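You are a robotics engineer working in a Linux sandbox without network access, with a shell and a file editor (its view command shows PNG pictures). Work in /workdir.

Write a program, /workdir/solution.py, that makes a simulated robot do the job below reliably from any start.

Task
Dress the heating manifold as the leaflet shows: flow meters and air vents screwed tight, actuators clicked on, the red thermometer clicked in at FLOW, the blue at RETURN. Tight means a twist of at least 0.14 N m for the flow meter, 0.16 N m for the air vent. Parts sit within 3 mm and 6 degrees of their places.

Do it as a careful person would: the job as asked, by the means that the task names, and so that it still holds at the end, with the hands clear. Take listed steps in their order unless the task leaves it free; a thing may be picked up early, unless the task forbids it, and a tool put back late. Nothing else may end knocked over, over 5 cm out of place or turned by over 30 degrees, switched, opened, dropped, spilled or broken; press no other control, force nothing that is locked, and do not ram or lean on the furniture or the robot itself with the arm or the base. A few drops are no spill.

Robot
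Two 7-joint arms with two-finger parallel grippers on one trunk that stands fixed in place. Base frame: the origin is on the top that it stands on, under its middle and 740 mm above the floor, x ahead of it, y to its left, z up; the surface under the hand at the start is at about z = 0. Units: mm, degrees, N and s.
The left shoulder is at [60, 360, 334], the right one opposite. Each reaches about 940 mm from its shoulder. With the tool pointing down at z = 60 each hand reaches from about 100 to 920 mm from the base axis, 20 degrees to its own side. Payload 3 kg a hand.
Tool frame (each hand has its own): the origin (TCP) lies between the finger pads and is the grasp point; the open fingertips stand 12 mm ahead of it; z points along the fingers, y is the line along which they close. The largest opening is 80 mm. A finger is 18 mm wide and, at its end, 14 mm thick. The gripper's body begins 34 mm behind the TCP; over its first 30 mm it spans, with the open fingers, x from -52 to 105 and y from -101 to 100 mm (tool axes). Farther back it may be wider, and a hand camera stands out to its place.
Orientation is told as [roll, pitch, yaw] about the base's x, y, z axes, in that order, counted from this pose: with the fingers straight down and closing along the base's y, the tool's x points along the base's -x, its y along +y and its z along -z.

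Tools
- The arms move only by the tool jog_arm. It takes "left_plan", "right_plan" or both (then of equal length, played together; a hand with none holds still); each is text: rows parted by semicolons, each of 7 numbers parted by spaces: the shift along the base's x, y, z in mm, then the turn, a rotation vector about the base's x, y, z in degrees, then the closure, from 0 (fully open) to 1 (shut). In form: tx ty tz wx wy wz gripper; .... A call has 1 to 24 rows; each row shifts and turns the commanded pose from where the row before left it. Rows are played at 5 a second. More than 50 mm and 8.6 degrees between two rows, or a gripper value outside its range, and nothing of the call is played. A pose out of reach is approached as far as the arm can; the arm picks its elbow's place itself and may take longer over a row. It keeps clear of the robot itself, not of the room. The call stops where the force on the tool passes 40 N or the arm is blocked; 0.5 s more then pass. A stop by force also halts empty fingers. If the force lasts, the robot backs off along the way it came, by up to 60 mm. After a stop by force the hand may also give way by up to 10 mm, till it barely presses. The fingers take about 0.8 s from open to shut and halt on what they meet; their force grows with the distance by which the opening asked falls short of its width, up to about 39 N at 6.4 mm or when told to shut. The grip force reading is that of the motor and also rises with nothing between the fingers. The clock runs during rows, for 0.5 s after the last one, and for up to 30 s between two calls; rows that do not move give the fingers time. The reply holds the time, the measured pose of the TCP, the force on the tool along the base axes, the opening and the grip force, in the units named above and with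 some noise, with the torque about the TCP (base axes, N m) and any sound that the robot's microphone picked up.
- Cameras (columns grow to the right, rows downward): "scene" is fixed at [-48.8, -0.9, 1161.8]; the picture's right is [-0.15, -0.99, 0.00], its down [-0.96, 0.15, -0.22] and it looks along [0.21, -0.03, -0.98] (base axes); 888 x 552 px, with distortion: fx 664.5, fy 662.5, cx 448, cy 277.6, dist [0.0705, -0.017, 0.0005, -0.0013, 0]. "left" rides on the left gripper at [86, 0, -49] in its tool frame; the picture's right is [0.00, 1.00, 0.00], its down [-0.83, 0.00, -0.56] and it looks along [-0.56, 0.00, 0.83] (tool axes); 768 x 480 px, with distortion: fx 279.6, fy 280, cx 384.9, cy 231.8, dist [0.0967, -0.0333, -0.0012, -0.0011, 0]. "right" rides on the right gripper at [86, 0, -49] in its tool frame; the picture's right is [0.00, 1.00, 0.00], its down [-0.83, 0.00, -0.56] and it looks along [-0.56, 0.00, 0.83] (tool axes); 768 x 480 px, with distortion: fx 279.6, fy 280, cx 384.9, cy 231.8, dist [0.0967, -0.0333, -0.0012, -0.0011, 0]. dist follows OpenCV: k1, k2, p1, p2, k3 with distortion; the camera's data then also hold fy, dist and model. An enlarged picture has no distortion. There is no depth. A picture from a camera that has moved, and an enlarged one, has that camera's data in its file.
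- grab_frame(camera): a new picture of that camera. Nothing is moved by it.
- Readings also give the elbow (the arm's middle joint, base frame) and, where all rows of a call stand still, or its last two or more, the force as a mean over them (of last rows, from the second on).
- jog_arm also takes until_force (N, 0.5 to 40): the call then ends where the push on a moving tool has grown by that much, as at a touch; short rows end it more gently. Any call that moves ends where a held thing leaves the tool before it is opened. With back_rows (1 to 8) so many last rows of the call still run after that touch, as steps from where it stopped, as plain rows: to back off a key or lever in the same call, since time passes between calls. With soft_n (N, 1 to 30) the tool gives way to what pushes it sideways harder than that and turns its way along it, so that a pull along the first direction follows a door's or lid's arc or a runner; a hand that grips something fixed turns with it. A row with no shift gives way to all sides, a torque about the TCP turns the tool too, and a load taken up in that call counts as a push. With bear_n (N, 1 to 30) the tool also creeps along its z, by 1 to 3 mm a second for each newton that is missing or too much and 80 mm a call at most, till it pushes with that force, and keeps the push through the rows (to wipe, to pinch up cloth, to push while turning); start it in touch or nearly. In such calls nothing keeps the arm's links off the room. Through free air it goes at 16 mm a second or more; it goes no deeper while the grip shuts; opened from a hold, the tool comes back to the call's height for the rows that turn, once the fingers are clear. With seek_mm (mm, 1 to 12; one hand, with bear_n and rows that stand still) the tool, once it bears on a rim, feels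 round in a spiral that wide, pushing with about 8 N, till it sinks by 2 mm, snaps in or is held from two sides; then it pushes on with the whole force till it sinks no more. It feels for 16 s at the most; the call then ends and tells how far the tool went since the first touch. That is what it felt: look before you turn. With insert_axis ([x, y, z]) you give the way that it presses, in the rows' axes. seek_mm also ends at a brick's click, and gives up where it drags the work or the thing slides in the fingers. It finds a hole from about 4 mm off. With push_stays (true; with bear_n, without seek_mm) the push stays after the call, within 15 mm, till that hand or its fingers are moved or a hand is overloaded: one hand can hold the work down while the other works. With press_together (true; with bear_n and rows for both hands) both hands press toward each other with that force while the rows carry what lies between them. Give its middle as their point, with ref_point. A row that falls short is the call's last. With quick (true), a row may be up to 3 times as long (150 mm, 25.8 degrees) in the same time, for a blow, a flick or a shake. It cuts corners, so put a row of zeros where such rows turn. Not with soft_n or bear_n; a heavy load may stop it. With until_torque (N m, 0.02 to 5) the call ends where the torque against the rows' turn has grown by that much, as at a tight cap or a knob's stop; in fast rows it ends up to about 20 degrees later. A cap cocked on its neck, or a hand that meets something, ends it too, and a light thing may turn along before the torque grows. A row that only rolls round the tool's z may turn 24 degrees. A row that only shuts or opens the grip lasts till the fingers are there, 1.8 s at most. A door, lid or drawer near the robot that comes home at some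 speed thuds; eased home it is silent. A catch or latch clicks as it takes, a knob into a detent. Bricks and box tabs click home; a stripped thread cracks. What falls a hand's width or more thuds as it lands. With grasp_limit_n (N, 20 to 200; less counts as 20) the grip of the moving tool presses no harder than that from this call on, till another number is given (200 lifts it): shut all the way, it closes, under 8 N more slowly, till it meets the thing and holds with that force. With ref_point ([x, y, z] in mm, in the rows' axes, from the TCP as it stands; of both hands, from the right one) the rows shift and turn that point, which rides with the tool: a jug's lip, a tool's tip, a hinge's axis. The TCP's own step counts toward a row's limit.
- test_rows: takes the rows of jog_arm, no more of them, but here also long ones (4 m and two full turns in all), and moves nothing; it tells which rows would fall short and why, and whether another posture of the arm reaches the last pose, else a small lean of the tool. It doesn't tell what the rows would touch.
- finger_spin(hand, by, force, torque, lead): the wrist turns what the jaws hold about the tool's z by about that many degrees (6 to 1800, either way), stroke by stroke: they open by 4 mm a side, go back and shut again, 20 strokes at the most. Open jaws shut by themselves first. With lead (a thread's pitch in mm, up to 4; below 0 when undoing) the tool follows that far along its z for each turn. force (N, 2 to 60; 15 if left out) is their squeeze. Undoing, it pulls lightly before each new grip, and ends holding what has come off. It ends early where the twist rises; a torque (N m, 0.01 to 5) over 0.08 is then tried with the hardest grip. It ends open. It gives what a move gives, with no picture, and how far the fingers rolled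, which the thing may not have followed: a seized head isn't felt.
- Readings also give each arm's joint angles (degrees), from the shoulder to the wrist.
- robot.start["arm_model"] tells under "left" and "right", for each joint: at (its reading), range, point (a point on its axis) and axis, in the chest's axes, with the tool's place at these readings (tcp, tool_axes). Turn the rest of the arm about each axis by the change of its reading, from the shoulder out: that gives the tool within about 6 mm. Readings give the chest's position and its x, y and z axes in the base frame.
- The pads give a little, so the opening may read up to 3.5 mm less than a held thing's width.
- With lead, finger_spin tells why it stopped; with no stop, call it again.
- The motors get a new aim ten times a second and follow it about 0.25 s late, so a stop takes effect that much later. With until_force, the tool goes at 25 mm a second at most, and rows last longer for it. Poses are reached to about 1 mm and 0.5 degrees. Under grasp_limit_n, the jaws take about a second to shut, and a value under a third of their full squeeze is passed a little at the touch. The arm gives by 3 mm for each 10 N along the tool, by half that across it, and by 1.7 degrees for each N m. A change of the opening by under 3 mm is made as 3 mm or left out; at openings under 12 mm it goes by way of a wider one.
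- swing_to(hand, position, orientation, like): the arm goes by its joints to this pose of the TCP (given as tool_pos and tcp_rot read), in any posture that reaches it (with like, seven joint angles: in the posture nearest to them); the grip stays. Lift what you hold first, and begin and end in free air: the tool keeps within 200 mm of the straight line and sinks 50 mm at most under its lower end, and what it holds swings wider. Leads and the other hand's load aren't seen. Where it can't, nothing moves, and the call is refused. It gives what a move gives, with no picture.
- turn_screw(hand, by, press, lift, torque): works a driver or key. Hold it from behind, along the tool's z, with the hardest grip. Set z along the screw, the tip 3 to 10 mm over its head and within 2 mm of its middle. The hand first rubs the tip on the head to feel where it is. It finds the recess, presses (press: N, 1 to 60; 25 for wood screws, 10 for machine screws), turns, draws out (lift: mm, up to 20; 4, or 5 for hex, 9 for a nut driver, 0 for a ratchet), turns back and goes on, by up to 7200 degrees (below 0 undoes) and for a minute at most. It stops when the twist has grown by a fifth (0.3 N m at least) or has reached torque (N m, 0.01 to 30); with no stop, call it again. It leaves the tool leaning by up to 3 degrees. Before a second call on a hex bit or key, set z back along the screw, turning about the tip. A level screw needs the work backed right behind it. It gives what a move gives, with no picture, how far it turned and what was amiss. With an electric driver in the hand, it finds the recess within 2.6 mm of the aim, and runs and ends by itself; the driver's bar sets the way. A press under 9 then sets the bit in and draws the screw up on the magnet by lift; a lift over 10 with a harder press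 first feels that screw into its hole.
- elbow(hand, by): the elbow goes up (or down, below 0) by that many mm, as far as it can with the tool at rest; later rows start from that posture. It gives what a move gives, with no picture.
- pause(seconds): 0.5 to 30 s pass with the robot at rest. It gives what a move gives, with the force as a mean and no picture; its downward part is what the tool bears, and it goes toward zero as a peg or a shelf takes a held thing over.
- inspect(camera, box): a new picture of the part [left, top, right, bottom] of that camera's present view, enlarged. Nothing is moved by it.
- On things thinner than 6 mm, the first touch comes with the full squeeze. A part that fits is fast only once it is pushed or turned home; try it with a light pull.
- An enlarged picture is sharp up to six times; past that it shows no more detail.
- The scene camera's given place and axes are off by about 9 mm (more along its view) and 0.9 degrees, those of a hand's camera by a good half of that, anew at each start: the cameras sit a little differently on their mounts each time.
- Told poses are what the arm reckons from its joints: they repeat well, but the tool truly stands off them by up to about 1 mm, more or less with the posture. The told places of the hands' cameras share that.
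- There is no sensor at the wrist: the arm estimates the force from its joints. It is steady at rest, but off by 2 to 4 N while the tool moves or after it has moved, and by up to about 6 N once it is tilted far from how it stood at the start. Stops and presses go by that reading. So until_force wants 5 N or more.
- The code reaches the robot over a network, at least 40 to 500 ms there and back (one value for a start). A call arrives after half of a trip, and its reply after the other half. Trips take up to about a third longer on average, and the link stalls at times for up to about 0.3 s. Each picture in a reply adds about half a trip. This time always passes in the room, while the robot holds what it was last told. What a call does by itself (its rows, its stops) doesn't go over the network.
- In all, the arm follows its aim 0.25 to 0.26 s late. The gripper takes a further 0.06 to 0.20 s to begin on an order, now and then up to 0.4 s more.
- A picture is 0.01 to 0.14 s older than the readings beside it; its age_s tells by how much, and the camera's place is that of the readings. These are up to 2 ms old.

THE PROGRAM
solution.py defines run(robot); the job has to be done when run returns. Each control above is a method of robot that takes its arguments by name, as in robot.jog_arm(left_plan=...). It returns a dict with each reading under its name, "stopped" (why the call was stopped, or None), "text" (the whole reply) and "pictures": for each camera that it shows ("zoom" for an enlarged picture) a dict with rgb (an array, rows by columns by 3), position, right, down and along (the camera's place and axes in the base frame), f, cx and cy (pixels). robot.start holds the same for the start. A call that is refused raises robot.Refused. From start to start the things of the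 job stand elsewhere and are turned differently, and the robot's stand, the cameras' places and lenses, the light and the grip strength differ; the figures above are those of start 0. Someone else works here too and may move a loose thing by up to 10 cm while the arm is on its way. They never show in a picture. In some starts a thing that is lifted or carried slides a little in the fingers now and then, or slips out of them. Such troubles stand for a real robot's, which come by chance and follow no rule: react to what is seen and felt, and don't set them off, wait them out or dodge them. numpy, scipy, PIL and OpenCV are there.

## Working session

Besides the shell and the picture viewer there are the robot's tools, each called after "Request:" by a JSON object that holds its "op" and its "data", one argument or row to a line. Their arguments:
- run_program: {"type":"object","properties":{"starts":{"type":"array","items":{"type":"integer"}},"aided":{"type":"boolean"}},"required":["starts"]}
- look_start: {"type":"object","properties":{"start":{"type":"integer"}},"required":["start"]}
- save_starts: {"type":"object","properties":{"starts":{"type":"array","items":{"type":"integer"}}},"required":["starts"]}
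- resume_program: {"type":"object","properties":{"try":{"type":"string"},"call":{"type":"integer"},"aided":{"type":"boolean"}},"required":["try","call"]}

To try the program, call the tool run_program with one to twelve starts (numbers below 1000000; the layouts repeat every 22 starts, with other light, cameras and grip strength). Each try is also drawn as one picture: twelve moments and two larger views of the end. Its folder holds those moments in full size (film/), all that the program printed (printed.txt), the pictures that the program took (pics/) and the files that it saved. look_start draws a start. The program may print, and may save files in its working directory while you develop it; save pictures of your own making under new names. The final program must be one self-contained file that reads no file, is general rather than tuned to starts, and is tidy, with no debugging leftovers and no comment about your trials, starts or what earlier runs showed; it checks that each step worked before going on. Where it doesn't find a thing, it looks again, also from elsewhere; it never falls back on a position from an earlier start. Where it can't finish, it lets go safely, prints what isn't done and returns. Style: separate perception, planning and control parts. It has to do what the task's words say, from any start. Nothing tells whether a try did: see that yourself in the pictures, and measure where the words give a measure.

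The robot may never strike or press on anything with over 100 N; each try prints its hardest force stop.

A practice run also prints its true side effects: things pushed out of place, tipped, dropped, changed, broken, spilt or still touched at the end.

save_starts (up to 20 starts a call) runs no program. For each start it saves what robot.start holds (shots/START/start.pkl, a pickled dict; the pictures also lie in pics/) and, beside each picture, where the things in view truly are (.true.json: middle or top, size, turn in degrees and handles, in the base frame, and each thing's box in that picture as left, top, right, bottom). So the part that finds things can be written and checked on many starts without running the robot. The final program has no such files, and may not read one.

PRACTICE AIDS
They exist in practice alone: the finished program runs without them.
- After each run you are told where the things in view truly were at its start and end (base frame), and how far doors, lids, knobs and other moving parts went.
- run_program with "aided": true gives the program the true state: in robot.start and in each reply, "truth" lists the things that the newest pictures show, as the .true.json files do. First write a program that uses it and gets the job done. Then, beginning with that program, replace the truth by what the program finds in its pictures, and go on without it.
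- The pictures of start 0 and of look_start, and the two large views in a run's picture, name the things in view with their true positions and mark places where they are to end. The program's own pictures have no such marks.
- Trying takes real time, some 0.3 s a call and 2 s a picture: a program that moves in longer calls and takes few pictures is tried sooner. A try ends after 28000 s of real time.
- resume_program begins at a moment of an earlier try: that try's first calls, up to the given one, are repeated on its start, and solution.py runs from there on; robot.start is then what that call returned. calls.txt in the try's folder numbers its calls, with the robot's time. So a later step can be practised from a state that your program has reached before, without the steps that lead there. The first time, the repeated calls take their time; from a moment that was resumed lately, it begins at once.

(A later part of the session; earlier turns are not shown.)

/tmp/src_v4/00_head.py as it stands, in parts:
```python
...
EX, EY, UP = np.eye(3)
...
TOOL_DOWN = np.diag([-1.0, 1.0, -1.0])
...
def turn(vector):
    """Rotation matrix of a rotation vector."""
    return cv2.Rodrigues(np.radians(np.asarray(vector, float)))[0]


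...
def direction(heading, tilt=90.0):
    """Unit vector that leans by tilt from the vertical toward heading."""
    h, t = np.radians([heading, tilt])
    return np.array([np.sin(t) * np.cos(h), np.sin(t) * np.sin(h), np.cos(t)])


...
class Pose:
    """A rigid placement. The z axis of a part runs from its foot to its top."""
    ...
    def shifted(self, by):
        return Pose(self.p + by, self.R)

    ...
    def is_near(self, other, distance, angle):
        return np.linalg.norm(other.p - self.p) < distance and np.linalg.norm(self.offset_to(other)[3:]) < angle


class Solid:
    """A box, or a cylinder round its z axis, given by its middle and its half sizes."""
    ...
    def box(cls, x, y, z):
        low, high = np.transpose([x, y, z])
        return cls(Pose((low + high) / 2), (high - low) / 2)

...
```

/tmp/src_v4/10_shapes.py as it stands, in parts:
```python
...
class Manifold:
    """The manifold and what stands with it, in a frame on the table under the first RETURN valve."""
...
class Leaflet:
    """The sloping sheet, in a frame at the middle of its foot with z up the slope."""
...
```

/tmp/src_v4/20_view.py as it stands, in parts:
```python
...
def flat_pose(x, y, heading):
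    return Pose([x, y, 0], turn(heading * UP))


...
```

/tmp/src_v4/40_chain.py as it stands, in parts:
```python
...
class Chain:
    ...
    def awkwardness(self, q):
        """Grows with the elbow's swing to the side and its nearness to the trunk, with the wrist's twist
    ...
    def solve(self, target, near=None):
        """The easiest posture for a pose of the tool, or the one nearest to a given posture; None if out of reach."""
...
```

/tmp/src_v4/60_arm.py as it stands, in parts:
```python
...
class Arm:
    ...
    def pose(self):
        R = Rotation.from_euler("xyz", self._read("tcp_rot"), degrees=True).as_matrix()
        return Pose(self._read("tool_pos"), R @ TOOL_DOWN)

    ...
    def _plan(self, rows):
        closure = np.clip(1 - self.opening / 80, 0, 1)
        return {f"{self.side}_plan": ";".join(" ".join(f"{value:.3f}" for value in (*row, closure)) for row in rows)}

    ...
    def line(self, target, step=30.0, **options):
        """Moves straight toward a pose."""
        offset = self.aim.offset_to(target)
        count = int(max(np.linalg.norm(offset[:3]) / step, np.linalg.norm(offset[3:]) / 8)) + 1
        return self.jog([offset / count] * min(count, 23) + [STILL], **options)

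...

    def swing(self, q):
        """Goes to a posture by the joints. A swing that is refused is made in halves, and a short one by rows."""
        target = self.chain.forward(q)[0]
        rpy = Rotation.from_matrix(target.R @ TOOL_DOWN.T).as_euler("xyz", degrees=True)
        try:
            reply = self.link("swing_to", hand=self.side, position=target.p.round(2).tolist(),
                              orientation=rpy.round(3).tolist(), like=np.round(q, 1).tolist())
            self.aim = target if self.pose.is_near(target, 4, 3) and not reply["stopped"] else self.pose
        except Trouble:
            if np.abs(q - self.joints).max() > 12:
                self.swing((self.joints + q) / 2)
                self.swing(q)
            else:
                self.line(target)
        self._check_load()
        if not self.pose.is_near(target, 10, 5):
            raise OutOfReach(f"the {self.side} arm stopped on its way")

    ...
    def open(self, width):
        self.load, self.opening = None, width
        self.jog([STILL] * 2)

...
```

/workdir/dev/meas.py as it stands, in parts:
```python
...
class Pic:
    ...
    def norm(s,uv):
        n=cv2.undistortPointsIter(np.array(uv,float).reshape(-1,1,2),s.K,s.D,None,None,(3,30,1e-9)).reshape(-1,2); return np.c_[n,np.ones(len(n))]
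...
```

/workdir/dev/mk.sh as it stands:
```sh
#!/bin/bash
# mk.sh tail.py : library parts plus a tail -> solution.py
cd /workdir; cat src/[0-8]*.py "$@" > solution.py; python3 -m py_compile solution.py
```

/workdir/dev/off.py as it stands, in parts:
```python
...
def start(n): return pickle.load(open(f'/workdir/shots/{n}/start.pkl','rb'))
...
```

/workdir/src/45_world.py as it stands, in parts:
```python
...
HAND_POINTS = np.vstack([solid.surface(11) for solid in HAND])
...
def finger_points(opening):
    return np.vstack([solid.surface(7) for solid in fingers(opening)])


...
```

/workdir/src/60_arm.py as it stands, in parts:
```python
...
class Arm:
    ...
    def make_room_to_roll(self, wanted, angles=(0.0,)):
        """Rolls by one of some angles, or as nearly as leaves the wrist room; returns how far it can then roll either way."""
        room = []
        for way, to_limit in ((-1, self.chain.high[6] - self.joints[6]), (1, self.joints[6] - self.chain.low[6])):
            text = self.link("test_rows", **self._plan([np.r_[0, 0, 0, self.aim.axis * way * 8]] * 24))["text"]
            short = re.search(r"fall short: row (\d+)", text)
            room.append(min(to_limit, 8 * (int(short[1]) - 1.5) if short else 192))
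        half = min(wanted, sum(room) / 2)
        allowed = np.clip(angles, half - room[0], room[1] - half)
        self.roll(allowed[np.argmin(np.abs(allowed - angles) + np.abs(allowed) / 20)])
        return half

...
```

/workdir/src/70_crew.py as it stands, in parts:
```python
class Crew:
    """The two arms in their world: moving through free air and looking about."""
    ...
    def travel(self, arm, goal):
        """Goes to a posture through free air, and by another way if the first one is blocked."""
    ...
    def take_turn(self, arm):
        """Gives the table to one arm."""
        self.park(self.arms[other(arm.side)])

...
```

View /workdir/v/m.png

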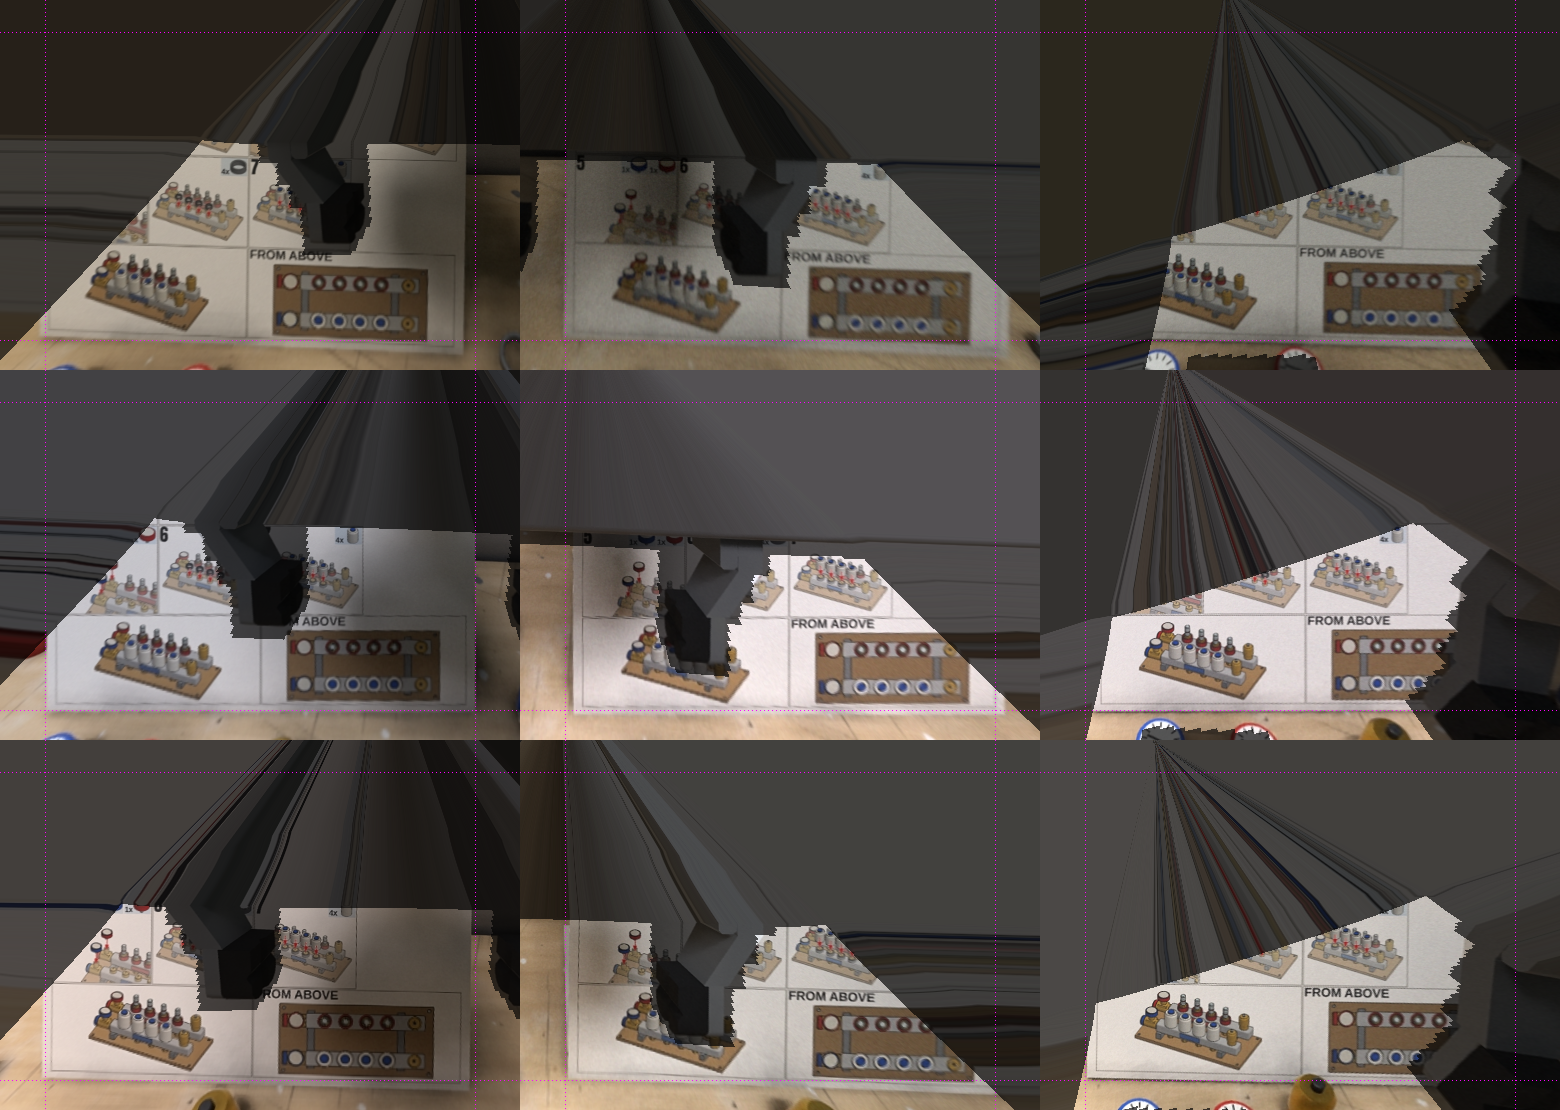

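```bash
cd /workdir; cp dev/t_x.py dev/t_x_tight.py; cat > dev/t_x.py <<'E'
def run(robot):
    c=Crew(robot); w=c.world; w.manifold=Manifold(flat_pose(284,-65,0)); w.leaflet=w.manifold.pose*Leaflet.USUAL
    B=np.array([60,-360,0.]); shown=0
    for side in ('right','left'):
        arm=c.arms[side]; c.take_turn(arm)
        for az in ((-35,0,45,90) if side=='right' else (0,40)):
            out=direction(az)
            for tilt,yaw,opening,z in [(55,0,47,18.5),(55,0,0,18.5),(55,0,0,40),(70,0,0,55),(40,0,0,18),(40,0,47,18),(40,0,0,50),(25,0,0,16),(40,180,0,18),(55,30,0,20),(55,30,47,20)]:
                R=turn((az+180+yaw)*UP)@turn((-tilt if yaw<90 else tilt)*EY)@TOOL_DOWN
                if R[:,2]@out>0: print('sign',R[:,2])
                if yaw<90:
                    R2=R@turn(180*UP)
                    R=R if R[2,0]>0 else R2
                else:
                    R=R if R[2,0]<0 else R@turn(180*UP)
                far=Pose(B+out*170+z*UP,R); high=far.shifted((190-z)*UP)
                low=arm.chain.solve(far.shifted(-50*out)); q=None if low is None else arm.chain.solve(high,low)
                if q is None: print(side,az,tilt,yaw,'no ik'); continue
                try: c.travel(arm,q)
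                except Trouble as t: print(side,az,tilt,yaw,'no way'); continue
                arm.open(opening)
                rows=[np.r_[0,0,z-190,0,0,0],np.r_[-out*30,0,0,0]]+[np.r_[-out*3,0,0,0]]*22
                text=c.link('test_rows',**arm._plan(rows))['text']; m=re.search(r'fall short: row (\d+)',text)
                if shown<3: print(text); shown+=1
                n=int(m[1]) if m else 25; r=140-3*(n-3) if n>2 else 170
                tool=Pose(B+out*r+z*UP,R); F=tool(finger_points(opening)); H=tool(HAND_POINTS)
                rad=lambda P:np.linalg.norm((P-B)[:,:2],axis=1)
                print(side,'az',az,'tilt',tilt,'yaw',yaw,'open',opening,'z',z,'row',n,'tcp r',r,'finger r %.0f'%rad(F).min(),'hand r %.0f at z %.0f'%(rad(H).min(),H[rad(H).argmin(),2]),text[m.start():m.start()+130].replace('\n',' ') if m else '')
E
dev/mk.sh dev/log.py dev/t_x.py
```

```text
(no output)
```

Request:
{"op": "run_program", "data": {
  "starts": [58]
}}

```text
start 58: the program crashed; ended at 1428 s after 2964 calls; force stops 0; side effects: none; picture: runs/045_start58/film.png
truly, at the start (base frame, mm): locking collar middle [402.0, 248.0, 8.0], turned -14.0 degrees; adapter ring middle [168.0, -118.0, 6.0], turned 8.0 degrees; locking collar middle [519.0, 111.0, 8.0], turned -174.0 degrees; adapter ring middle [145.0, -234.0, 6.0], turned 155.0 degrees; locking collar middle [91.0, -113.0, 8.0], turned 34.0 degrees; adapter ring middle [180.0, -179.0, 6.0], turned -1.0 degrees; locking collar middle [203.0, 24.0, 8.0], turned -78.0 degrees; adapter ring middle [186.0, -449.0, 6.0], turned -43.0 degrees; flow meter middle [141.0, 99.0, 11.0], turned -147.0 degrees; valve actuator middle [304.0, -401.0, 21.0], turned 37.0 degrees; flow meter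 middle [226.0, 177.0, 11.0], turned -138.0 degrees; valve actuator middle [376.0, -551.0, 21.0], turned -167.0 degrees; flow meter middle [403.0, 71.0, 11.0], turned -43.0 degrees; valve actuator middle [397.0, -377.0, 27.0], turned -80.0 degrees; flow meter middle [389.0, 175.0, 28.0], turned -86.0 degrees; valve actuator middle [445.0, -455.0, 21.0], turned -179.0 degrees
truly, at the end (base frame, mm): locking collar middle [402.0, 248.0, 8.0], turned -14.0 degrees; adapter ring middle [168.0, -118.0, 6.0], turned 8.0 degrees; locking collar middle [519.0, 111.0, 8.0], turned -174.0 degrees; adapter ring middle [145.0, -234.0, 6.0], turned 155.0 degrees; locking collar middle [91.0, -113.0, 8.0], turned 34.0 degrees; adapter ring middle [180.0, -179.0, 6.0], turned -1.0 degrees; locking collar middle [203.0, 24.0, 8.0], turned -78.0 degrees; adapter ring middle [186.0, -449.0, 6.0], turned -43.0 degrees; flow meter middle [141.0, 99.0, 11.0], turned -147.0 degrees; valve actuator middle [304.0, -401.0, 21.0], turned 37.0 degrees; flow meter middle [226.0, 177.0, 11.0], turned -138.0 degrees; valve actuator middle [376.0, -551.0, 21.0], turned -167.0 degrees; flow meter middle [403.0, 71.0, 11.0], turned -43.0 degrees; valve actuator middle [397.0, -377.0, 27.0], turned -80.0 degrees; flow meter middle [389.0, 175.0, 28.0], turned -86.0 degrees; valve actuator middle [445.0, -455.0, 21.0], turned -179.0 degrees
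^^^^^^^^^^^^^^^^^^^^^^^^^^^^^^^^^^^^^^^^^^^^^^^^^^^^^^^^^^^^^^^^^^^^^^^^^^^^^^^^^^^^^^^^^^^^^^^^^^^^^^^^^^^^^^^^^^^^^^^^^^^^^^^^^^^^^^^^^^^^^^
  File "solution.py", line 2350, in log
    def log(*a): print(f'[{NC[0]}]',*a,file=LOG,flush=True)
                 ~~~~~^^^^^^^^^^^^^^^^^^^^^^^^^^^^^^^^^^^^^
    return array2string(a, max_line_width, precision, suppress_small, ' ', "")
    return _array2string(a, options, separator, prefix)
    return f(self, *args, **kwargs)
    format_function = _get_format_function(data, **options)
    return formatdict['float']()
           ~~~~~~~~~~~~~~~~~~~^^
    'float': lambda: FloatingFormat(
                     ~~~~~~~~~~~~~~^
        data, precision, floatmode, suppress, sign, legacy=legacy),
        ^^^^^^^^^^^^^^^^^^^^^^^^^^^^^^^^^^^^^^^^^^^^^^^^^^^^^^^^^^
    self.fillFormat(data)
    ~~~~~~~~~~~~~~~^^^^^^
    max_val = np.max(abs_non_zero)
    return _wrapreduction(a, np.maximum, 'max', axis, None, out,
                          keepdims=keepdims, initial=initial, where=where)
RecursionError: maximum recursion depth exceeded
```

```bash
cd /workdir; cut -c1-260 runs/045_start58/printed.txt | head -60; grep -n "REFUSED" runs/045_start58/log.txt | head -5 | cut -c1-220; n=$(grep -n "REFUSED" runs/045_start58/log.txt | sed -n 8p | cut -d: -f1); sed -n "$((n-22)),$((n+8))p" runs/045_start58/log.txt | cut -c1-240
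```

```text
right hand would fall short: row 13, 14, 15, 16, 17, 18, 19, 20, 21, 22, 23, 24 (row 13: the arm would meet the robot's body; short by 5.0 mm and 0.0 degrees; no clear posture reaches the last pose from here; it does with the tool turned by [17.0, 25.0, 0.0] d
right az -35 tilt 55 yaw 0 open 47 z 18.5 row 13 tcp r 110 finger r 98 hand r 88 at z 120 fall short: row 13, 14, 15, 16, 17, 18, 19, 20, 21, 22, 23, 24 (row 13: the arm would meet the robot's body; short by 5.0 mm and 0
right hand would fall short: row 13, 14, 15, 16, 17, 18, 19, 20, 21, 22, 23, 24 (row 13: the arm would meet the robot's body; short by 5.0 mm and 0.0 degrees; no clear posture reaches the last pose from here; it does with the tool turned by [17.0, 25.0, 0.0] d
right az -35 tilt 55 yaw 0 open 0 z 18.5 row 13 tcp r 110 finger r 95 hand r 88 at z 120 fall short: row 13, 14, 15, 16, 17, 18, 19, 20, 21, 22, 23, 24 (row 13: the arm would meet the robot's body; short by 5.0 mm and 0
right hand would fall short: row 12, 13, 14, 15, 16, 17, 18, 19, 20, 21, 22, 23, 24 (row 12: the arm would meet the robot's body; short by 3.0 mm and 0.0 degrees; no clear posture reaches the last pose from here)
right az -35 tilt 55 yaw 0 open 0 z 40 row 12 tcp r 113 finger r 98 hand r 91 at z 141 fall short: row 12, 13, 14, 15, 16, 17, 18, 19, 20, 21, 22, 23, 24 (row 12: the arm would meet the robot's body; short by 3.0 mm a
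right az -35 tilt 70 yaw 0 open 0 z 55 row 13 tcp r 110 finger r 96 hand r 115 at z 159 fall short: row 13, 14, 15, 16, 17, 18, 19, 20, 21, 22, 23, 24 (row 13: the arm would meet the robot's body; short by 5.0 mm and 0
Traceback (most recent call last):
  File "solution.py", line 1759, in swing
    reply = self.link("swing_to", hand=self.side, position=target.p.round(2).tolist(),
  File "solution.py", line 2354, in spy
    try: r=_call(self,name,**k)
           ~~~~~^^^^^^^^^^^^^^^
  File "solution.py", line 1656, in __call__
    raise Trouble(f"{name} was refused: {refusal}") from None
<run_path>.Trouble: swing_to was refused: it found no way there; nothing moved

During handling of the above exception, another exception occurred:

Traceback (most recent call last):
  File "solution.py", line 2423, in run
    try: c.travel(arm,q)
         ~~~~~~~~^^^^^^^
  File "solution.py", line 1837, in travel
    arm.swing(q)
    ~~~~~~~~~^^^
  File "solution.py", line 1765, in swing
    self.swing(q)
    ~~~~~~~~~~^^^
  File "solution.py", line 1764, in swing
    self.swing((self.joints + q) / 2)
    ~~~~~~~~~~^^^^^^^^^^^^^^^^^^^^^^^
  File "solution.py", line 1765, in swing
    self.swing(q)
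    ~~~~~~~~~~^^^
  File "solution.py", line 1765, in swing
    self.swing(q)
    ~~~~~~~~~~^^^
  File "solution.py", line 1765, in swing
    self.swing(q)
    ~~~~~~~~~~^^^
  File "solution.py", line 1764, in swing
    self.swing((self.joints + q) / 2)
    ~~~~~~~~~~^^^^^^^^^^^^^^^^^^^^^^^
  File "solution.py", line 1767, in swing
    self.line(target)
    ~~~~~~~~~^^^^^^^^
  File "solution.py", line 1712, in line
    return self.jog([offset / count] * min(count, 23) + [STILL], **options)
           ~~~~~~~~^^^^^^^^^^^^^^^^^^^^^^^^^^^^^^^^^^^^^^^^^^^^^^^^^^^^^^^^
  File "solution.py", line 1700, in jog
    reply = self.link("jog_arm", **self._plan(rows), **options)
  File "solution.py", line 2362, in spy
    if opts or r.get('stopped') or notes or 1: log('*' if opts or notes else ' ',name,sd[0],opts or '','t=%.0f'%r['time'],np.array(r[sd+'_tool_pos']),'F',np.array(r[sd+'_wrist_force']),'w',r[sd+'_grip_width'],'q7',r[sd+'_joint angles'][6],'T',r[sd+'_torque'][2
17:[20] REFUSED swing_to right [199.26, -457.5, 189.94] [76.9, 82.6, -100.4, 162.3, 45.7, 110.7, -55.6] from [55.9, 67.1, -80.0, 156.7, 25.5, 103.2, -39.6]
18:[20] REFUSED swing_to right [156.02, -471.32, 182.31] [66.4, 74.8, -90.2, 159.5, 35.6, 106.9, -47.6] from [55.9, 67.1, -80.0, 156.7, 25.5, 103.2, -39.6]
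20:[21] REFUSED swing_to right [199.26, -457.5, 189.94] [76.9, 82.6, -100.4, 162.3, 45.7, 110.7, -55.6] from [79.0, 29.5, -113.0, 163.2, 11.7, 88.0, -12.9]
21:[21] REFUSED swing_to right [175.23, -458.62, 201.39] [77.9, 56.0, -106.7, 162.8, 28.7, 99.3, -34.3] from [79.0, 29.5, -113.0, 163.2, 11.7, 88.0, -12.9]
22:[21] REFUSED swing_to right [164.79, -465.15, 196.41] [78.5, 42.8, -109.9, 163.0, 20.2, 93.7, -23.6] from [79.0, 29.5, -113.0, 163.2, 11.7, 88.0, -12.9]
[6]   jog_arm r  t=10 [ 199.  -457.5  189.6] F [0.5 0.9 0.7] w 0.0 q7 0.1 T 0.26 
[8]   swing_to r  t=11 [ 199.  -457.5  189.6] F [0.6 0.9 0.7] w 0.0 q7 0.1 T 0.26 
[9]   jog_arm r  t=12 [ 199.  -457.5  189.6] F [0.6 0.8 0.6] w 0.0 q7 0.1 T 0.25 
[11]   swing_to r  t=13 [ 199.1 -457.8  190.3] F [ 0.2  0.6 -0.6] w 0.0 q7 0.0 T 0.17 
[12]   jog_arm r  t=14 [ 199.  -457.8  190.3] F [ 0.2  0.6 -0.6] w 0.0 q7 0.0 T 0.17 
[14]   swing_to r  t=17 [ 314.9 -382.5  290.1] F [-0.5  1.1 -0.1] w 0.0 q7 23.8 T 0.06 
[15]   swing_to r  t=20 [ 215.6 -388.6  224.1] F [0.5 1.2 0.2] w 0.0 q7 21.3 T 0.17 
[16]   swing_to r  t=21 [ 284.6 -410.3  176.7] F [-1.2  1.  -0.9] w 0.0 q7 3.6 T 0.1 
[17]   swing_to r  t=23 [ 355.4 -442.7  173.2] F [-1.   1.3 -0.1] w 0.0 q7 -9.6 T 0.04 
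[18]   swing_to r  t=24 [ 166.2 -468.5  170.6] F [ 0.8  0.7 -1.3] w 0.0 q7 -7.9 T 0.19 
[19]   swing_to r  t=25 [ 143.7 -468.4  179.3] F [ 1.5  0.  -1.9] w 0.0 q7 -7.9 T 0.12 
[20]   swing_to r  t=27 [ 126.6 -481.2  178.6] F [-0.1  1.5 -0.3] w 0.0 q7 -39.6 T 0.11 
[20] REFUSED swing_to right [199.26, -457.5, 189.94] [76.9, 82.6, -100.4, 162.3, 45.7, 110.7, -55.6] from [55.9, 67.1, -80.0, 156.7, 25.5, 103.2, -39.6]
[20] REFUSED swing_to right [156.02, -471.32, 182.31] [66.4, 74.8, -90.2, 159.5, 35.6, 106.9, -47.6] from [55.9, 67.1, -80.0, 156.7, 25.5, 103.2, -39.6]
[21]   jog_arm r  t=30 [ 156.4 -471.1  182.3] F [-0.6  0.4 -0.3] w 0.0 q7 -12.9 T -0.1 
[21] REFUSED swing_to right [199.26, -457.5, 189.94] [76.9, 82.6, -100.4, 162.3, 45.7, 110.7, -55.6] from [79.0, 29.5, -113.0, 163.2, 11.7, 88.0, -12.9]
[21] REFUSED swing_to right [175.23, -458.62, 201.39] [77.9, 56.0, -106.7, 162.8, 28.7, 99.3, -34.3] from [79.0, 29.5, -113.0, 163.2, 11.7, 88.0, -12.9]
[21] REFUSED swing_to right [164.79, -465.15, 196.41] [78.5, 42.8, -109.9, 163.0, 20.2, 93.7, -23.6] from [79.0, 29.5, -113.0, 163.2, 11.7, 88.0, -12.9]
[21] REFUSED swing_to right [160.43, -468.58, 190.6] [78.7, 36.1, -111.4, 163.1, 16.0, 90.8, -18.2] from [79.0, 29.5, -113.0, 163.2, 11.7, 88.0, -12.9]
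[22]   jog_arm r  t=32 [ 160.7 -468.4  190.5] F [-0.5  0.4 -1.2] w 0.0 q7 -13.3 T -0.06 
[22] REFUSED swing_to right [164.79, -465.15, 196.41] [78.5, 42.8, -109.9, 163.0, 20.2, 93.7, -23.6] from [83.2, 30.8, -117.0, 163.3, 12.2, 89.5, -13.3]
[23]   jog_arm r  t=33 [ 164.9 -464.7  196.2] F [-0.5 -0.4 -0.6] w 0.0 q7 -15.3 T -0.13 
[23] REFUSED swing_to right [175.23, -458.62, 201.39] [77.9, 56.0, -106.7, 162.8, 28.7, 99.3, -34.3] from [85.8, 33.3, -119.3, 163.6, 14.0, 90.6, -15.3]
[23] REFUSED swing_to right [171.11, -461.15, 203.44] [81.9, 44.7, -113.0, 163.2, 21.4, 95.0, -24.8] from [85.8, 33.3, -119.3, 163.6, 14.0, 90.6, -15.3]
[24]   jog_arm r  t=34 [ 170.9 -461.   203.4] F [-0.7 -0.6 -0.7] w 0.0 q7 -16.1 T -0.06 
[24] REFUSED swing_to right [175.23, -458.62, 201.39] [77.9, 56.0, -106.7, 162.8, 28.7, 99.3, -34.3] from [90.2, 35.3, -123.3, 163.9, 15.0, 91.6, -16.1]
[24] REFUSED swing_to right [175.04, -459.15, 207.53] [84.1, 45.7, -115.0, 163.3, 21.9, 95.5, -25.2] from [90.2, 35.3, -123.3, 163.9, 15.0, 91.6, -16.1]
[25]   jog_arm r  t=36 [ 175.2 -458.9  207.5] F [-1.  -0.1 -0.8] w 0.0 q7 -17.2 T -0.09 
[25] REFUSED swing_to right [175.23, -458.62, 201.39] [77.9, 56.0, -106.7, 162.8, 28.7, 99.3, -34.3] from [91.9, 37.1, -124.3, 164.0, 16.2, 92.2, -17.2]
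[25] REFUSED swing_to right [177.46, -457.92, 209.0] [84.9, 46.6, -115.5, 163.4, 22.5, 95.8, -25.7] from [91.9, 37.1, -124.3, 164.0, 16.2, 92.2, -17.2]
[26]   jog_arm r  t=37 [ 177.5 -458.2  209.1] F [-0.5  0.7 -1. ] w 0.0 q7 -17.5 T 0.01 
```

```bash
cd /workdir; python3 - <<'E'
import sys; sys.path.insert(0,'dev'); from sub import *
f='src/60_arm.py'
sub(f,"    def swing(self, q):","    def swing(self, q, halvings=3):")
sub(f,"""            if np.abs(q - self.joints).max() > 12:
                self.swing((self.joints + q) / 2)
                self.swing(q)
            else:
                self.line(target)""","""            if halvings and np.abs(q - self.joints).max() > 12:
                self.swing((self.joints + q) / 2, halvings - 1)
                self.swing(q, halvings - 1)
            elif self.pose.is_near(target, 150, 30):
                self.line(target)""")
E
cat > dev/t_x.py <<'E'
def run(robot):
    c=Crew(robot); w=c.world; w.manifold=Manifold(flat_pose(284,-65,0)); w.leaflet=w.manifold.pose*Leaflet.USUAL
    w.surveyed=True; w.unknown=lambda:[Solid.box((-200, 900), (-900, 900), (-50, 60))]
    B=np.array([60,-360,0.])
    for side in ('right','left'):
        arm=c.arms[side]; c.take_turn(arm)
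        for az in ((-60,-30,0,45,80) if side=='right' else (0,30,60)):
            out=direction(az)
            for tilt,yaw,flip,opening,z in [(70,0,0,0,45),(70,0,0,0,55),(60,0,0,0,25),(60,0,0,47,25),(60,30,0,0,25),(60,-30,0,0,25),(60,30,0,60,25),(45,0,0,0,18),(30,0,1,0,18),(40,0,1,0,50),(20,0,1,0,16)]:
                R=turn((az+180+yaw)*UP)@turn(-tilt*EY)@TOOL_DOWN
                if (R[2,0]>0)==bool(flip): R=R@turn(180*UP)
                far=Pose(B+out*170+z*UP,R); high=far.shifted((150-z)*UP)
                low=arm.chain.solve(far.shifted(-60*out)); q=None if low is None else arm.chain.solve(high,low)
                if q is None or arm.chain.awkwardness(low)>3: print(side,az,tilt,yaw,flip,'no ik'); continue
                try: c.travel(arm,q); arm.open(opening)
                except Trouble as t: print(side,az,tilt,yaw,flip,'no way'); continue
                rows=[np.r_[0,0,z-150,0,0,0],np.r_[-out*30,0,0,0]]+[np.r_[-out*2.5,0,0,0]]*22
                text=c.link('test_rows',**arm._plan(rows))['text']; m=re.search(r'\(row (\d+): ([^;]*); short by (\S+)',text)
                n=int(m[1]) if m else 25; r=140-2.5*(n-2)+(float(m[3]) if m else 0) if n>2 else 170
                tool=Pose(B+out*r+z*UP,R); F=tool(finger_points(opening)); H=tool(HAND_POINTS)
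                rad=lambda P:np.linalg.norm((P-B)[:,:2],axis=1)
                print(side,'az',az,'tilt',tilt,'yaw',yaw,'flip',flip,'open',opening,'z',z,'row',n,'tcp r',r,'finger r %.0f'%rad(F).min(),'hand r %.0f at z %.0f'%(rad(H).min(),H[rad(H).argmin(),2]),m[2][-25:] if m else '')
E
dev/mk.sh dev/log.py dev/t_x.py
```

```text
(no output)
```

Request:
{"op": "run_program", "data": {
  "starts": [58]
}}

```text
start 58: the program ran to its end; ended at 397 s after 330 calls; force stops 0; side effects: pressed on house east wall with the arm or base; picture: runs/046_start58/film.png
truly, at the start (base frame, mm): locking collar middle [402.0, 248.0, 8.0], turned -14.0 degrees; adapter ring middle [168.0, -118.0, 6.0], turned 8.0 degrees; locking collar middle [519.0, 111.0, 8.0], turned -174.0 degrees; adapter ring middle [145.0, -234.0, 6.0], turned 155.0 degrees; locking collar middle [91.0, -113.0, 8.0], turned 34.0 degrees; adapter ring middle [180.0, -179.0, 6.0], turned -1.0 degrees; locking collar middle [203.0, 24.0, 8.0], turned -78.0 degrees; adapter ring middle [186.0, -449.0, 6.0], turned -43.0 degrees; flow meter middle [141.0, 99.0, 11.0], turned -147.0 degrees; valve actuator middle [304.0, -401.0, 21.0], turned 37.0 degrees; flow meter middle [226.0, 177.0, 11.0], turned -138.0 degrees; valve actuator middle [376.0, -551.0, 21.0], turned -167.0 degrees; flow meter middle [403.0, 71.0, 11.0], turned -43.0 degrees; valve actuator middle [397.0, -377.0, 27.0], turned -80.0 degrees; flow meter middle [389.0, 175.0, 28.0], turned -86.0 degrees; valve actuator middle [445.0, -455.0, 21.0], turned -179.0 degrees
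truly, at the end (base frame, mm): locking collar middle [402.0, 248.0, 8.0], turned -14.0 degrees; locking collar middle [519.0, 111.0, 8.0], turned -174.0 degrees; locking collar middle [91.0, -113.0, 8.0], turned 34.0 degrees; locking collar middle [203.0, 24.0, 8.0], turned -78.0 degrees; adapter ring middle [186.0, -449.0, 6.0], turned -43.0 degrees; flow meter middle [141.0, 99.0, 11.0], turned -147.0 degrees; valve actuator middle [304.0, -401.0, 21.0], turned 37.0 degrees; valve actuator middle [376.0, -551.0, 21.0], turned -167.0 degrees; flow meter middle [403.0, 71.0, 11.0], turned -43.0 degrees; valve actuator middle [397.0, -377.0, 27.0], turned -80.0 degrees; flow meter middle [389.0, 175.0, 28.0], turned -86.0 degrees; valve actuator middle [445.0, -455.0, 21.0], turned -179.0 degrees; air vent middle [492.0, -163.0, 27.0], turned -95.0 degrees; red thermometer middle [465.0, -93.0, 22.0], turned -90.0 degrees; air vent middle [472.0, -295.0, 27.0], turned -56.0 degrees; blue thermometer middle [465.0, -17.0, 22.0], turned -90.0 degrees
at z 76 uld meet the robot's body
left az 30 tilt 70 yaw 0 flip 0 open 0 z 45 row 12 tcp r 118.0 finger r 104 hand r 123 at z 149 uld meet the robot's body
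left az 30 tilt 70 yaw 0 flip 0 open 0 z 55 row 12 tcp r 118.0 finger r 104 hand r 123 at z 159 uld meet the robot's body
left az 30 tilt 60 yaw 0 flip 0 open 0 z 25 row 16 tcp r 109.0 finger r 94 hand r 96 at z 128 uld meet the robot's body
left az 30 tilt 60 yaw 0 flip 0 open 47 z 25 row 16 tcp r 109.0 finger r 97 hand r 96 at z 128 uld meet the robot's body
left az 30 tilt 60 yaw 30 flip 0 open 0 z 25 row 14 tcp r 114.0 finger r 94 hand r 96 at z 128 uld meet the robot's body
left az 30 tilt 60 yaw -30 flip 0 open 0 z 25 row 14 tcp r 113.0 finger r 93 hand r 95 at z 128 uld meet the robot's body
left az 30 tilt 60 yaw 30 flip 0 open 60 z 25 row 11 tcp r 122.5 finger r 93 hand r 105 at z 128 uld meet the robot's body
left az 30 tilt 45 yaw 0 flip 0 open 0 z 18 row 5 tcp r 136.5 finger r 122 hand r 97 at z 114 uld meet the robot's body
left az 30 tilt 30 yaw 0 flip 1 open 0 z 18 row 9 tcp r 125.5 finger r 112 hand r 103 at z 83 uld meet the robot's body
left az 30 tilt 40 yaw 0 flip 1 open 0 z 50 row 12 tcp r 118.0 finger r 103 hand r 107 at z 118 uld meet the robot's body
left az 30 tilt 20 yaw 0 flip 1 open 0 z 16 row 5 tcp r 136.5 finger r 124 hand r 103 at z 76 uld meet the robot's body
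left az 60 tilt 70 yaw 0 flip 0 open 0 z 45 row 12 tcp r 118.0 finger r 104 hand r 123 at z 149 uld meet the robot's body
left az 60 tilt 70 yaw 0 flip 0 open 0 z 55 row 12 tcp r 118.0 finger r 104 hand r 123 at z 159 uld meet the robot's body
left az 60 tilt 60 yaw 0 flip 0 open 0 z 25 row 16 tcp r 109.0 finger r 94 hand r 96 at z 128 uld meet the robot's body
left az 60 tilt 60 yaw 0 flip 0 open 47 z 25 row 16 tcp r 109.0 finger r 97 hand r 96 at z 128 uld meet the robot's body
left 60 60 30 0 no ik
left az 60 tilt 60 yaw -30 flip 0 open 0 z 25 row 14 tcp r 114.0 finger r 94 hand r 96 at z 128 uld meet the robot's body
left 60 60 30 0 no ik
left az 60 tilt 45 yaw 0 flip 0 open 0 z 18 row 5 tcp r 137.5 finger r 123 hand r 98 at z 114 uld meet the robot's body
left az 60 tilt 30 yaw 0 flip 1 open 0 z 18 row 9 tcp r 126.5 finger r 113 hand r 104 at z 83 uld meet the robot's body
left az 60 tilt 40 yaw 0 flip 1 open 0 z 50 row 12 tcp r 119.0 finger r 104 hand r 108 at z 118 uld meet the robot's body
left az 60 tilt 20 yaw 0 flip 1 open 0 z 16 row 5 tcp r 137.5 finger r 125 hand r 104 at z 76 uld meet the robot's body
```

```bash
cd /workdir; cat runs/046_start58/printed.txt | cut -c1-160
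```

```text
right az -60 tilt 70 yaw 0 flip 0 open 0 z 45 row 16 tcp r 110.0 finger r 96 hand r 115 at z 149 uld meet the robot's body
right az -60 tilt 70 yaw 0 flip 0 open 0 z 55 row 16 tcp r 108.0 finger r 94 hand r 113 at z 159 uld meet the robot's body
right az -60 tilt 60 yaw 0 flip 0 open 0 z 25 row 20 tcp r 99.0 finger r 84 hand r 86 at z 128 uld meet the robot's body
right az -60 tilt 60 yaw 0 flip 0 open 47 z 25 row 20 tcp r 99.0 finger r 87 hand r 86 at z 128 uld meet the robot's body
right az -60 tilt 60 yaw 30 flip 0 open 0 z 25 row 18 tcp r 105.0 finger r 85 hand r 87 at z 128 uld meet the robot's body
right -60 60 -30 0 no way
right az -60 tilt 60 yaw 30 flip 0 open 60 z 25 row 14 tcp r 115.0 finger r 86 hand r 97 at z 128 uld meet the robot's body
right az -60 tilt 45 yaw 0 flip 0 open 0 z 18 row 9 tcp r 126.5 finger r 112 hand r 87 at z 114 uld meet the robot's body
right -60 30 0 1 no ik
right -60 40 0 1 no ik
right -60 20 0 1 no ik
right az -30 tilt 70 yaw 0 flip 0 open 0 z 45 row 15 tcp r 112.5 finger r 98 hand r 117 at z 149 uld meet the robot's body
right az -30 tilt 70 yaw 0 flip 0 open 0 z 55 row 15 tcp r 112.5 finger r 98 hand r 117 at z 159 uld meet the robot's body
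right az -30 tilt 60 yaw 0 flip 0 open 0 z 25 row 18 tcp r 104.0 finger r 89 hand r 91 at z 128 uld meet the robot's body
right az -30 tilt 60 yaw 0 flip 0 open 47 z 25 row 18 tcp r 104.0 finger r 92 hand r 91 at z 128 uld meet the robot's body
right az -30 tilt 60 yaw 30 flip 0 open 0 z 25 row 16 tcp r 109.0 finger r 89 hand r 91 at z 128 uld meet the robot's body
right az -30 tilt 60 yaw -30 flip 0 open 0 z 25 row 17 tcp r 107.5 finger r 87 hand r 90 at z 128 uld meet the robot's body
right az -30 tilt 60 yaw 30 flip 0 open 60 z 25 row 12 tcp r 120.0 finger r 90 hand r 102 at z 128 uld meet the robot's body
right az -30 tilt 45 yaw 0 flip 0 open 0 z 18 row 7 tcp r 131.5 finger r 117 hand r 92 at z 114 uld meet the robot's body
right -30 30 0 1 no ik
right -30 40 0 1 no ik
right -30 20 0 1 no ik
right az 0 tilt 70 yaw 0 flip 0 open 0 z 45 row 13 tcp r 116.5 finger r 102 hand r 121 at z 149 uld meet the robot's body
right az 0 tilt 70 yaw 0 flip 0 open 0 z 55 row 13 tcp r 116.5 finger r 102 hand r 121 at z 159 uld meet the robot's body
right az 0 tilt 60 yaw 0 flip 0 open 0 z 25 row 17 tcp r 107.5 finger r 93 hand r 94 at z 128 uld meet the robot's body
right az 0 tilt 60 yaw 0 flip 0 open 47 z 25 row 17 tcp r 107.5 finger r 96 hand r 94 at z 128 uld meet the robot's body
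right az 0 tilt 60 yaw 30 flip 0 open 0 z 25 row 15 tcp r 112.5 finger r 92 hand r 95 at z 128 uld meet the robot's body
right az 0 tilt 60 yaw -30 flip 0 open 0 z 25 row 15 tcp r 111.5 finger r 91 hand r 94 at z 128 uld meet the robot's body
right az 0 tilt 60 yaw 30 flip 0 open 60 z 25 row 10 tcp r 123.0 finger r 93 hand r 105 at z 128 uld meet the robot's body
right 0 45 0 0 no way
right 0 30 0 1 no ik
right 0 40 0 1 no ik
right 0 20 0 1 no ik
right 45 70 0 0 no way
right az 45 tilt 70 yaw 0 flip 0 open 0 z 55 row 12 tcp r 120.0 finger r 106 hand r 125 at z 159 uld meet the robot's body
right az 45 tilt 60 yaw 0 flip 0 open 0 z 25 row 15 tcp r 111.5 finger r 97 hand r 98 at z 128 uld meet the robot's body
right az 45 tilt 60 yaw 0 flip 0 open 47 z 25 row 15 tcp r 111.5 finger r 99 hand r 98 at z 128 uld meet the robot's body
right az 45 tilt 60 yaw 30 flip 0 open 0 z 25 row 13 tcp r 116.5 finger r 96 hand r 99 at z 128 uld meet the robot's body
right az 45 tilt 60 yaw -30 flip 0 open 0 z 25 row 13 tcp r 115.5 finger r 95 hand r 98 at z 128 uld meet the robot's body
right az 45 tilt 60 yaw 30 flip 0 open 60 z 25 row 10 tcp r 124.0 finger r 94 hand r 106 at z 128 uld meet the robot's body
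right az 45 tilt 45 yaw 0 flip 0 open 0 z 18 row 4 tcp r 138.0 finger r 123 hand r 99 at z 114 uld meet the robot's body
right 45 30 0 1 no ik
right 45 40 0 1 no ik
right 45 20 0 1 no ik
right az 80 tilt 70 yaw 0 flip 0 open 0 z 45 row 12 tcp r 119.0 finger r 105 hand r 124 at z 149 uld meet the robot's body
right az 80 tilt 70 yaw 0 flip 0 open 0 z 55 row 12 tcp r 119.0 finger r 105 hand r 124 at z 159 uld meet the robot's body
right az 80 tilt 60 yaw 0 flip 0 open 0 z 25 row 16 tcp r 109.0 finger r 94 hand r 96 at z 128 uld meet the robot's body
right az 80 tilt 60 yaw 0 flip 0 open 47 z 25 row 16 tcp r 109.0 finger r 97 hand r 96 at z 128 uld meet the robot's body
right az 80 tilt 60 yaw 30 flip 0 open 0 z 25 row 1 tcp r 170 finger r 150 hand r 152 at z 128 uld meet the robot's body
right az 80 tilt 60 yaw -30 flip 0 open 0 z 25 row 14 tcp r 114.0 finger r 94 hand r 96 at z 128 uld meet the robot's body
right az 80 tilt 60 yaw 30 flip 0 open 60 z 25 row 1 tcp r 170 finger r 138 hand r 152 at z 128 uld meet the robot's body
right az 80 tilt 45 yaw 0 flip 0 open 0 z 18 row 5 tcp r 136.5 finger r 122 hand r 97 at z 114 uld meet the robot's body
right 80 30 0 1 no ik
right 80 40 0 1 no ik
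right 80 20 0 1 no ik
left 0 70 0 0 no ik
left 0 70 0 0 no ik
left 0 60 0 0 no ik
left 0 60 0 0 no ik
left az 0 tilt 60 yaw 30 flip 0 open 0 z 25 row 15 tcp r 111.5 finger r 91 hand r 94 at z 128 uld meet the robot's body
left 0 60 -30 0 no ik
left az 0 tilt 60 yaw 30 flip 0 open 60 z 25 row 11 tcp r 121.5 finger r 92 hand r 104 at z 128 uld meet the robot's body
left az 0 tilt 45 yaw 0 flip 0 open 0 z 18 row 6 tcp r 134.0 finger r 119 hand r 95 at z 114 uld meet the robot's body
left az 0 tilt 30 yaw 0 flip 1 open 0 z 18 row 10 tcp r 123.0 finger r 109 hand r 100 at z 83 uld meet the robot's body
left az 0 tilt 40 yaw 0 flip 1 open 0 z 50 row 13 tcp r 115.5 finger r 101 hand r 105 at z 118 uld meet the robot's body
left az 0 tilt 20 yaw 0 flip 1 open 0 z 16 row 6 tcp r 134.0 finger r 121 hand r 101 at z 76 uld meet the robot's body
left az 30 tilt 70 yaw 0 flip 0 open 0 z 45 row 12 tcp r 118.0 finger r 104 hand r 123 at z 149 uld meet the robot's body
left az 30 tilt 70 yaw 0 flip 0 open 0 z 55 row 12 tcp r 118.0 finger r 104 hand r 123 at z 159 uld meet the robot's body
left az 30 tilt 60 yaw 0 flip 0 open 0 z 25 row 16 tcp r 109.0 finger r 94 hand r 96 at z 128 uld meet the robot's body
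left az 30 tilt 60 yaw 0 flip 0 open 47 z 25 row 16 tcp r 109.0 finger r 97 hand r 96 at z 128 uld meet the robot's body
left az 30 tilt 60 yaw 30 flip 0 open 0 z 25 row 14 tcp r 114.0 finger r 94 hand r 96 at z 128 uld meet the robot's body
left az 30 tilt 60 yaw -30 flip 0 open 0 z 25 row 14 tcp r 113.0 finger r 93 hand r 95 at z 128 uld meet the robot's body
left az 30 tilt 60 yaw 30 flip 0 open 60 z 25 row 11 tcp r 122.5 finger r 93 hand r 105 at z 128 uld meet the robot's body
left az 30 tilt 45 yaw 0 flip 0 open 0 z 18 row 5 tcp r 136.5 finger r 122 hand r 97 at z 114 uld meet the robot's body
left az 30 tilt 30 yaw 0 flip 1 open 0 z 18 row 9 tcp r 125.5 finger r 112 hand r 103 at z 83 uld meet the robot's body
left az 30 tilt 40 yaw 0 flip 1 open 0 z 50 row 12 tcp r 118.0 finger r 103 hand r 107 at z 118 uld meet the robot's body
left az 30 tilt 20 yaw 0 flip 1 open 0 z 16 row 5 tcp r 136.5 finger r 124 hand r 103 at z 76 uld meet the robot's body
left az 60 tilt 70 yaw 0 flip 0 open 0 z 45 row 12 tcp r 118.0 finger r 104 hand r 123 at z 149 uld meet the robot's body
left az 60 tilt 70 yaw 0 flip 0 open 0 z 55 row 12 tcp r 118.0 finger r 104 hand r 123 at z 159 uld meet the robot's body
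left az 60 tilt 60 yaw 0 flip 0 open 0 z 25 row 16 tcp r 109.0 finger r 94 hand r 96 at z 128 uld meet the robot's body
left az 60 tilt 60 yaw 0 flip 0 open 47 z 25 row 16 tcp r 109.0 finger r 97 hand r 96 at z 128 uld meet the robot's body
left 60 60 30 0 no ik
left az 60 tilt 60 yaw -30 flip 0 open 0 z 25 row 14 tcp r 114.0 finger r 94 hand r 96 at z 128 uld meet the robot's body
left 60 60 30 0 no ik
left az 60 tilt 45 yaw 0 flip 0 open 0 z 18 row 5 tcp r 137.5 finger r 123 hand r 98 at z 114 uld meet the robot's body
left az 60 tilt 30 yaw 0 flip 1 open 0 z 18 row 9 tcp r 126.5 finger r 113 hand r 104 at z 83 uld meet the robot's body
left az 60 tilt 40 yaw 0 flip 1 open 0 z 50 row 12 tcp r 119.0 finger r 104 hand r 108 at z 118 uld meet the robot's body
left az 60 tilt 20 yaw 0 flip 1 open 0 z 16 row 5 tcp r 137.5 finger r 125 hand r 104 at z 76 uld meet the robot's body
```

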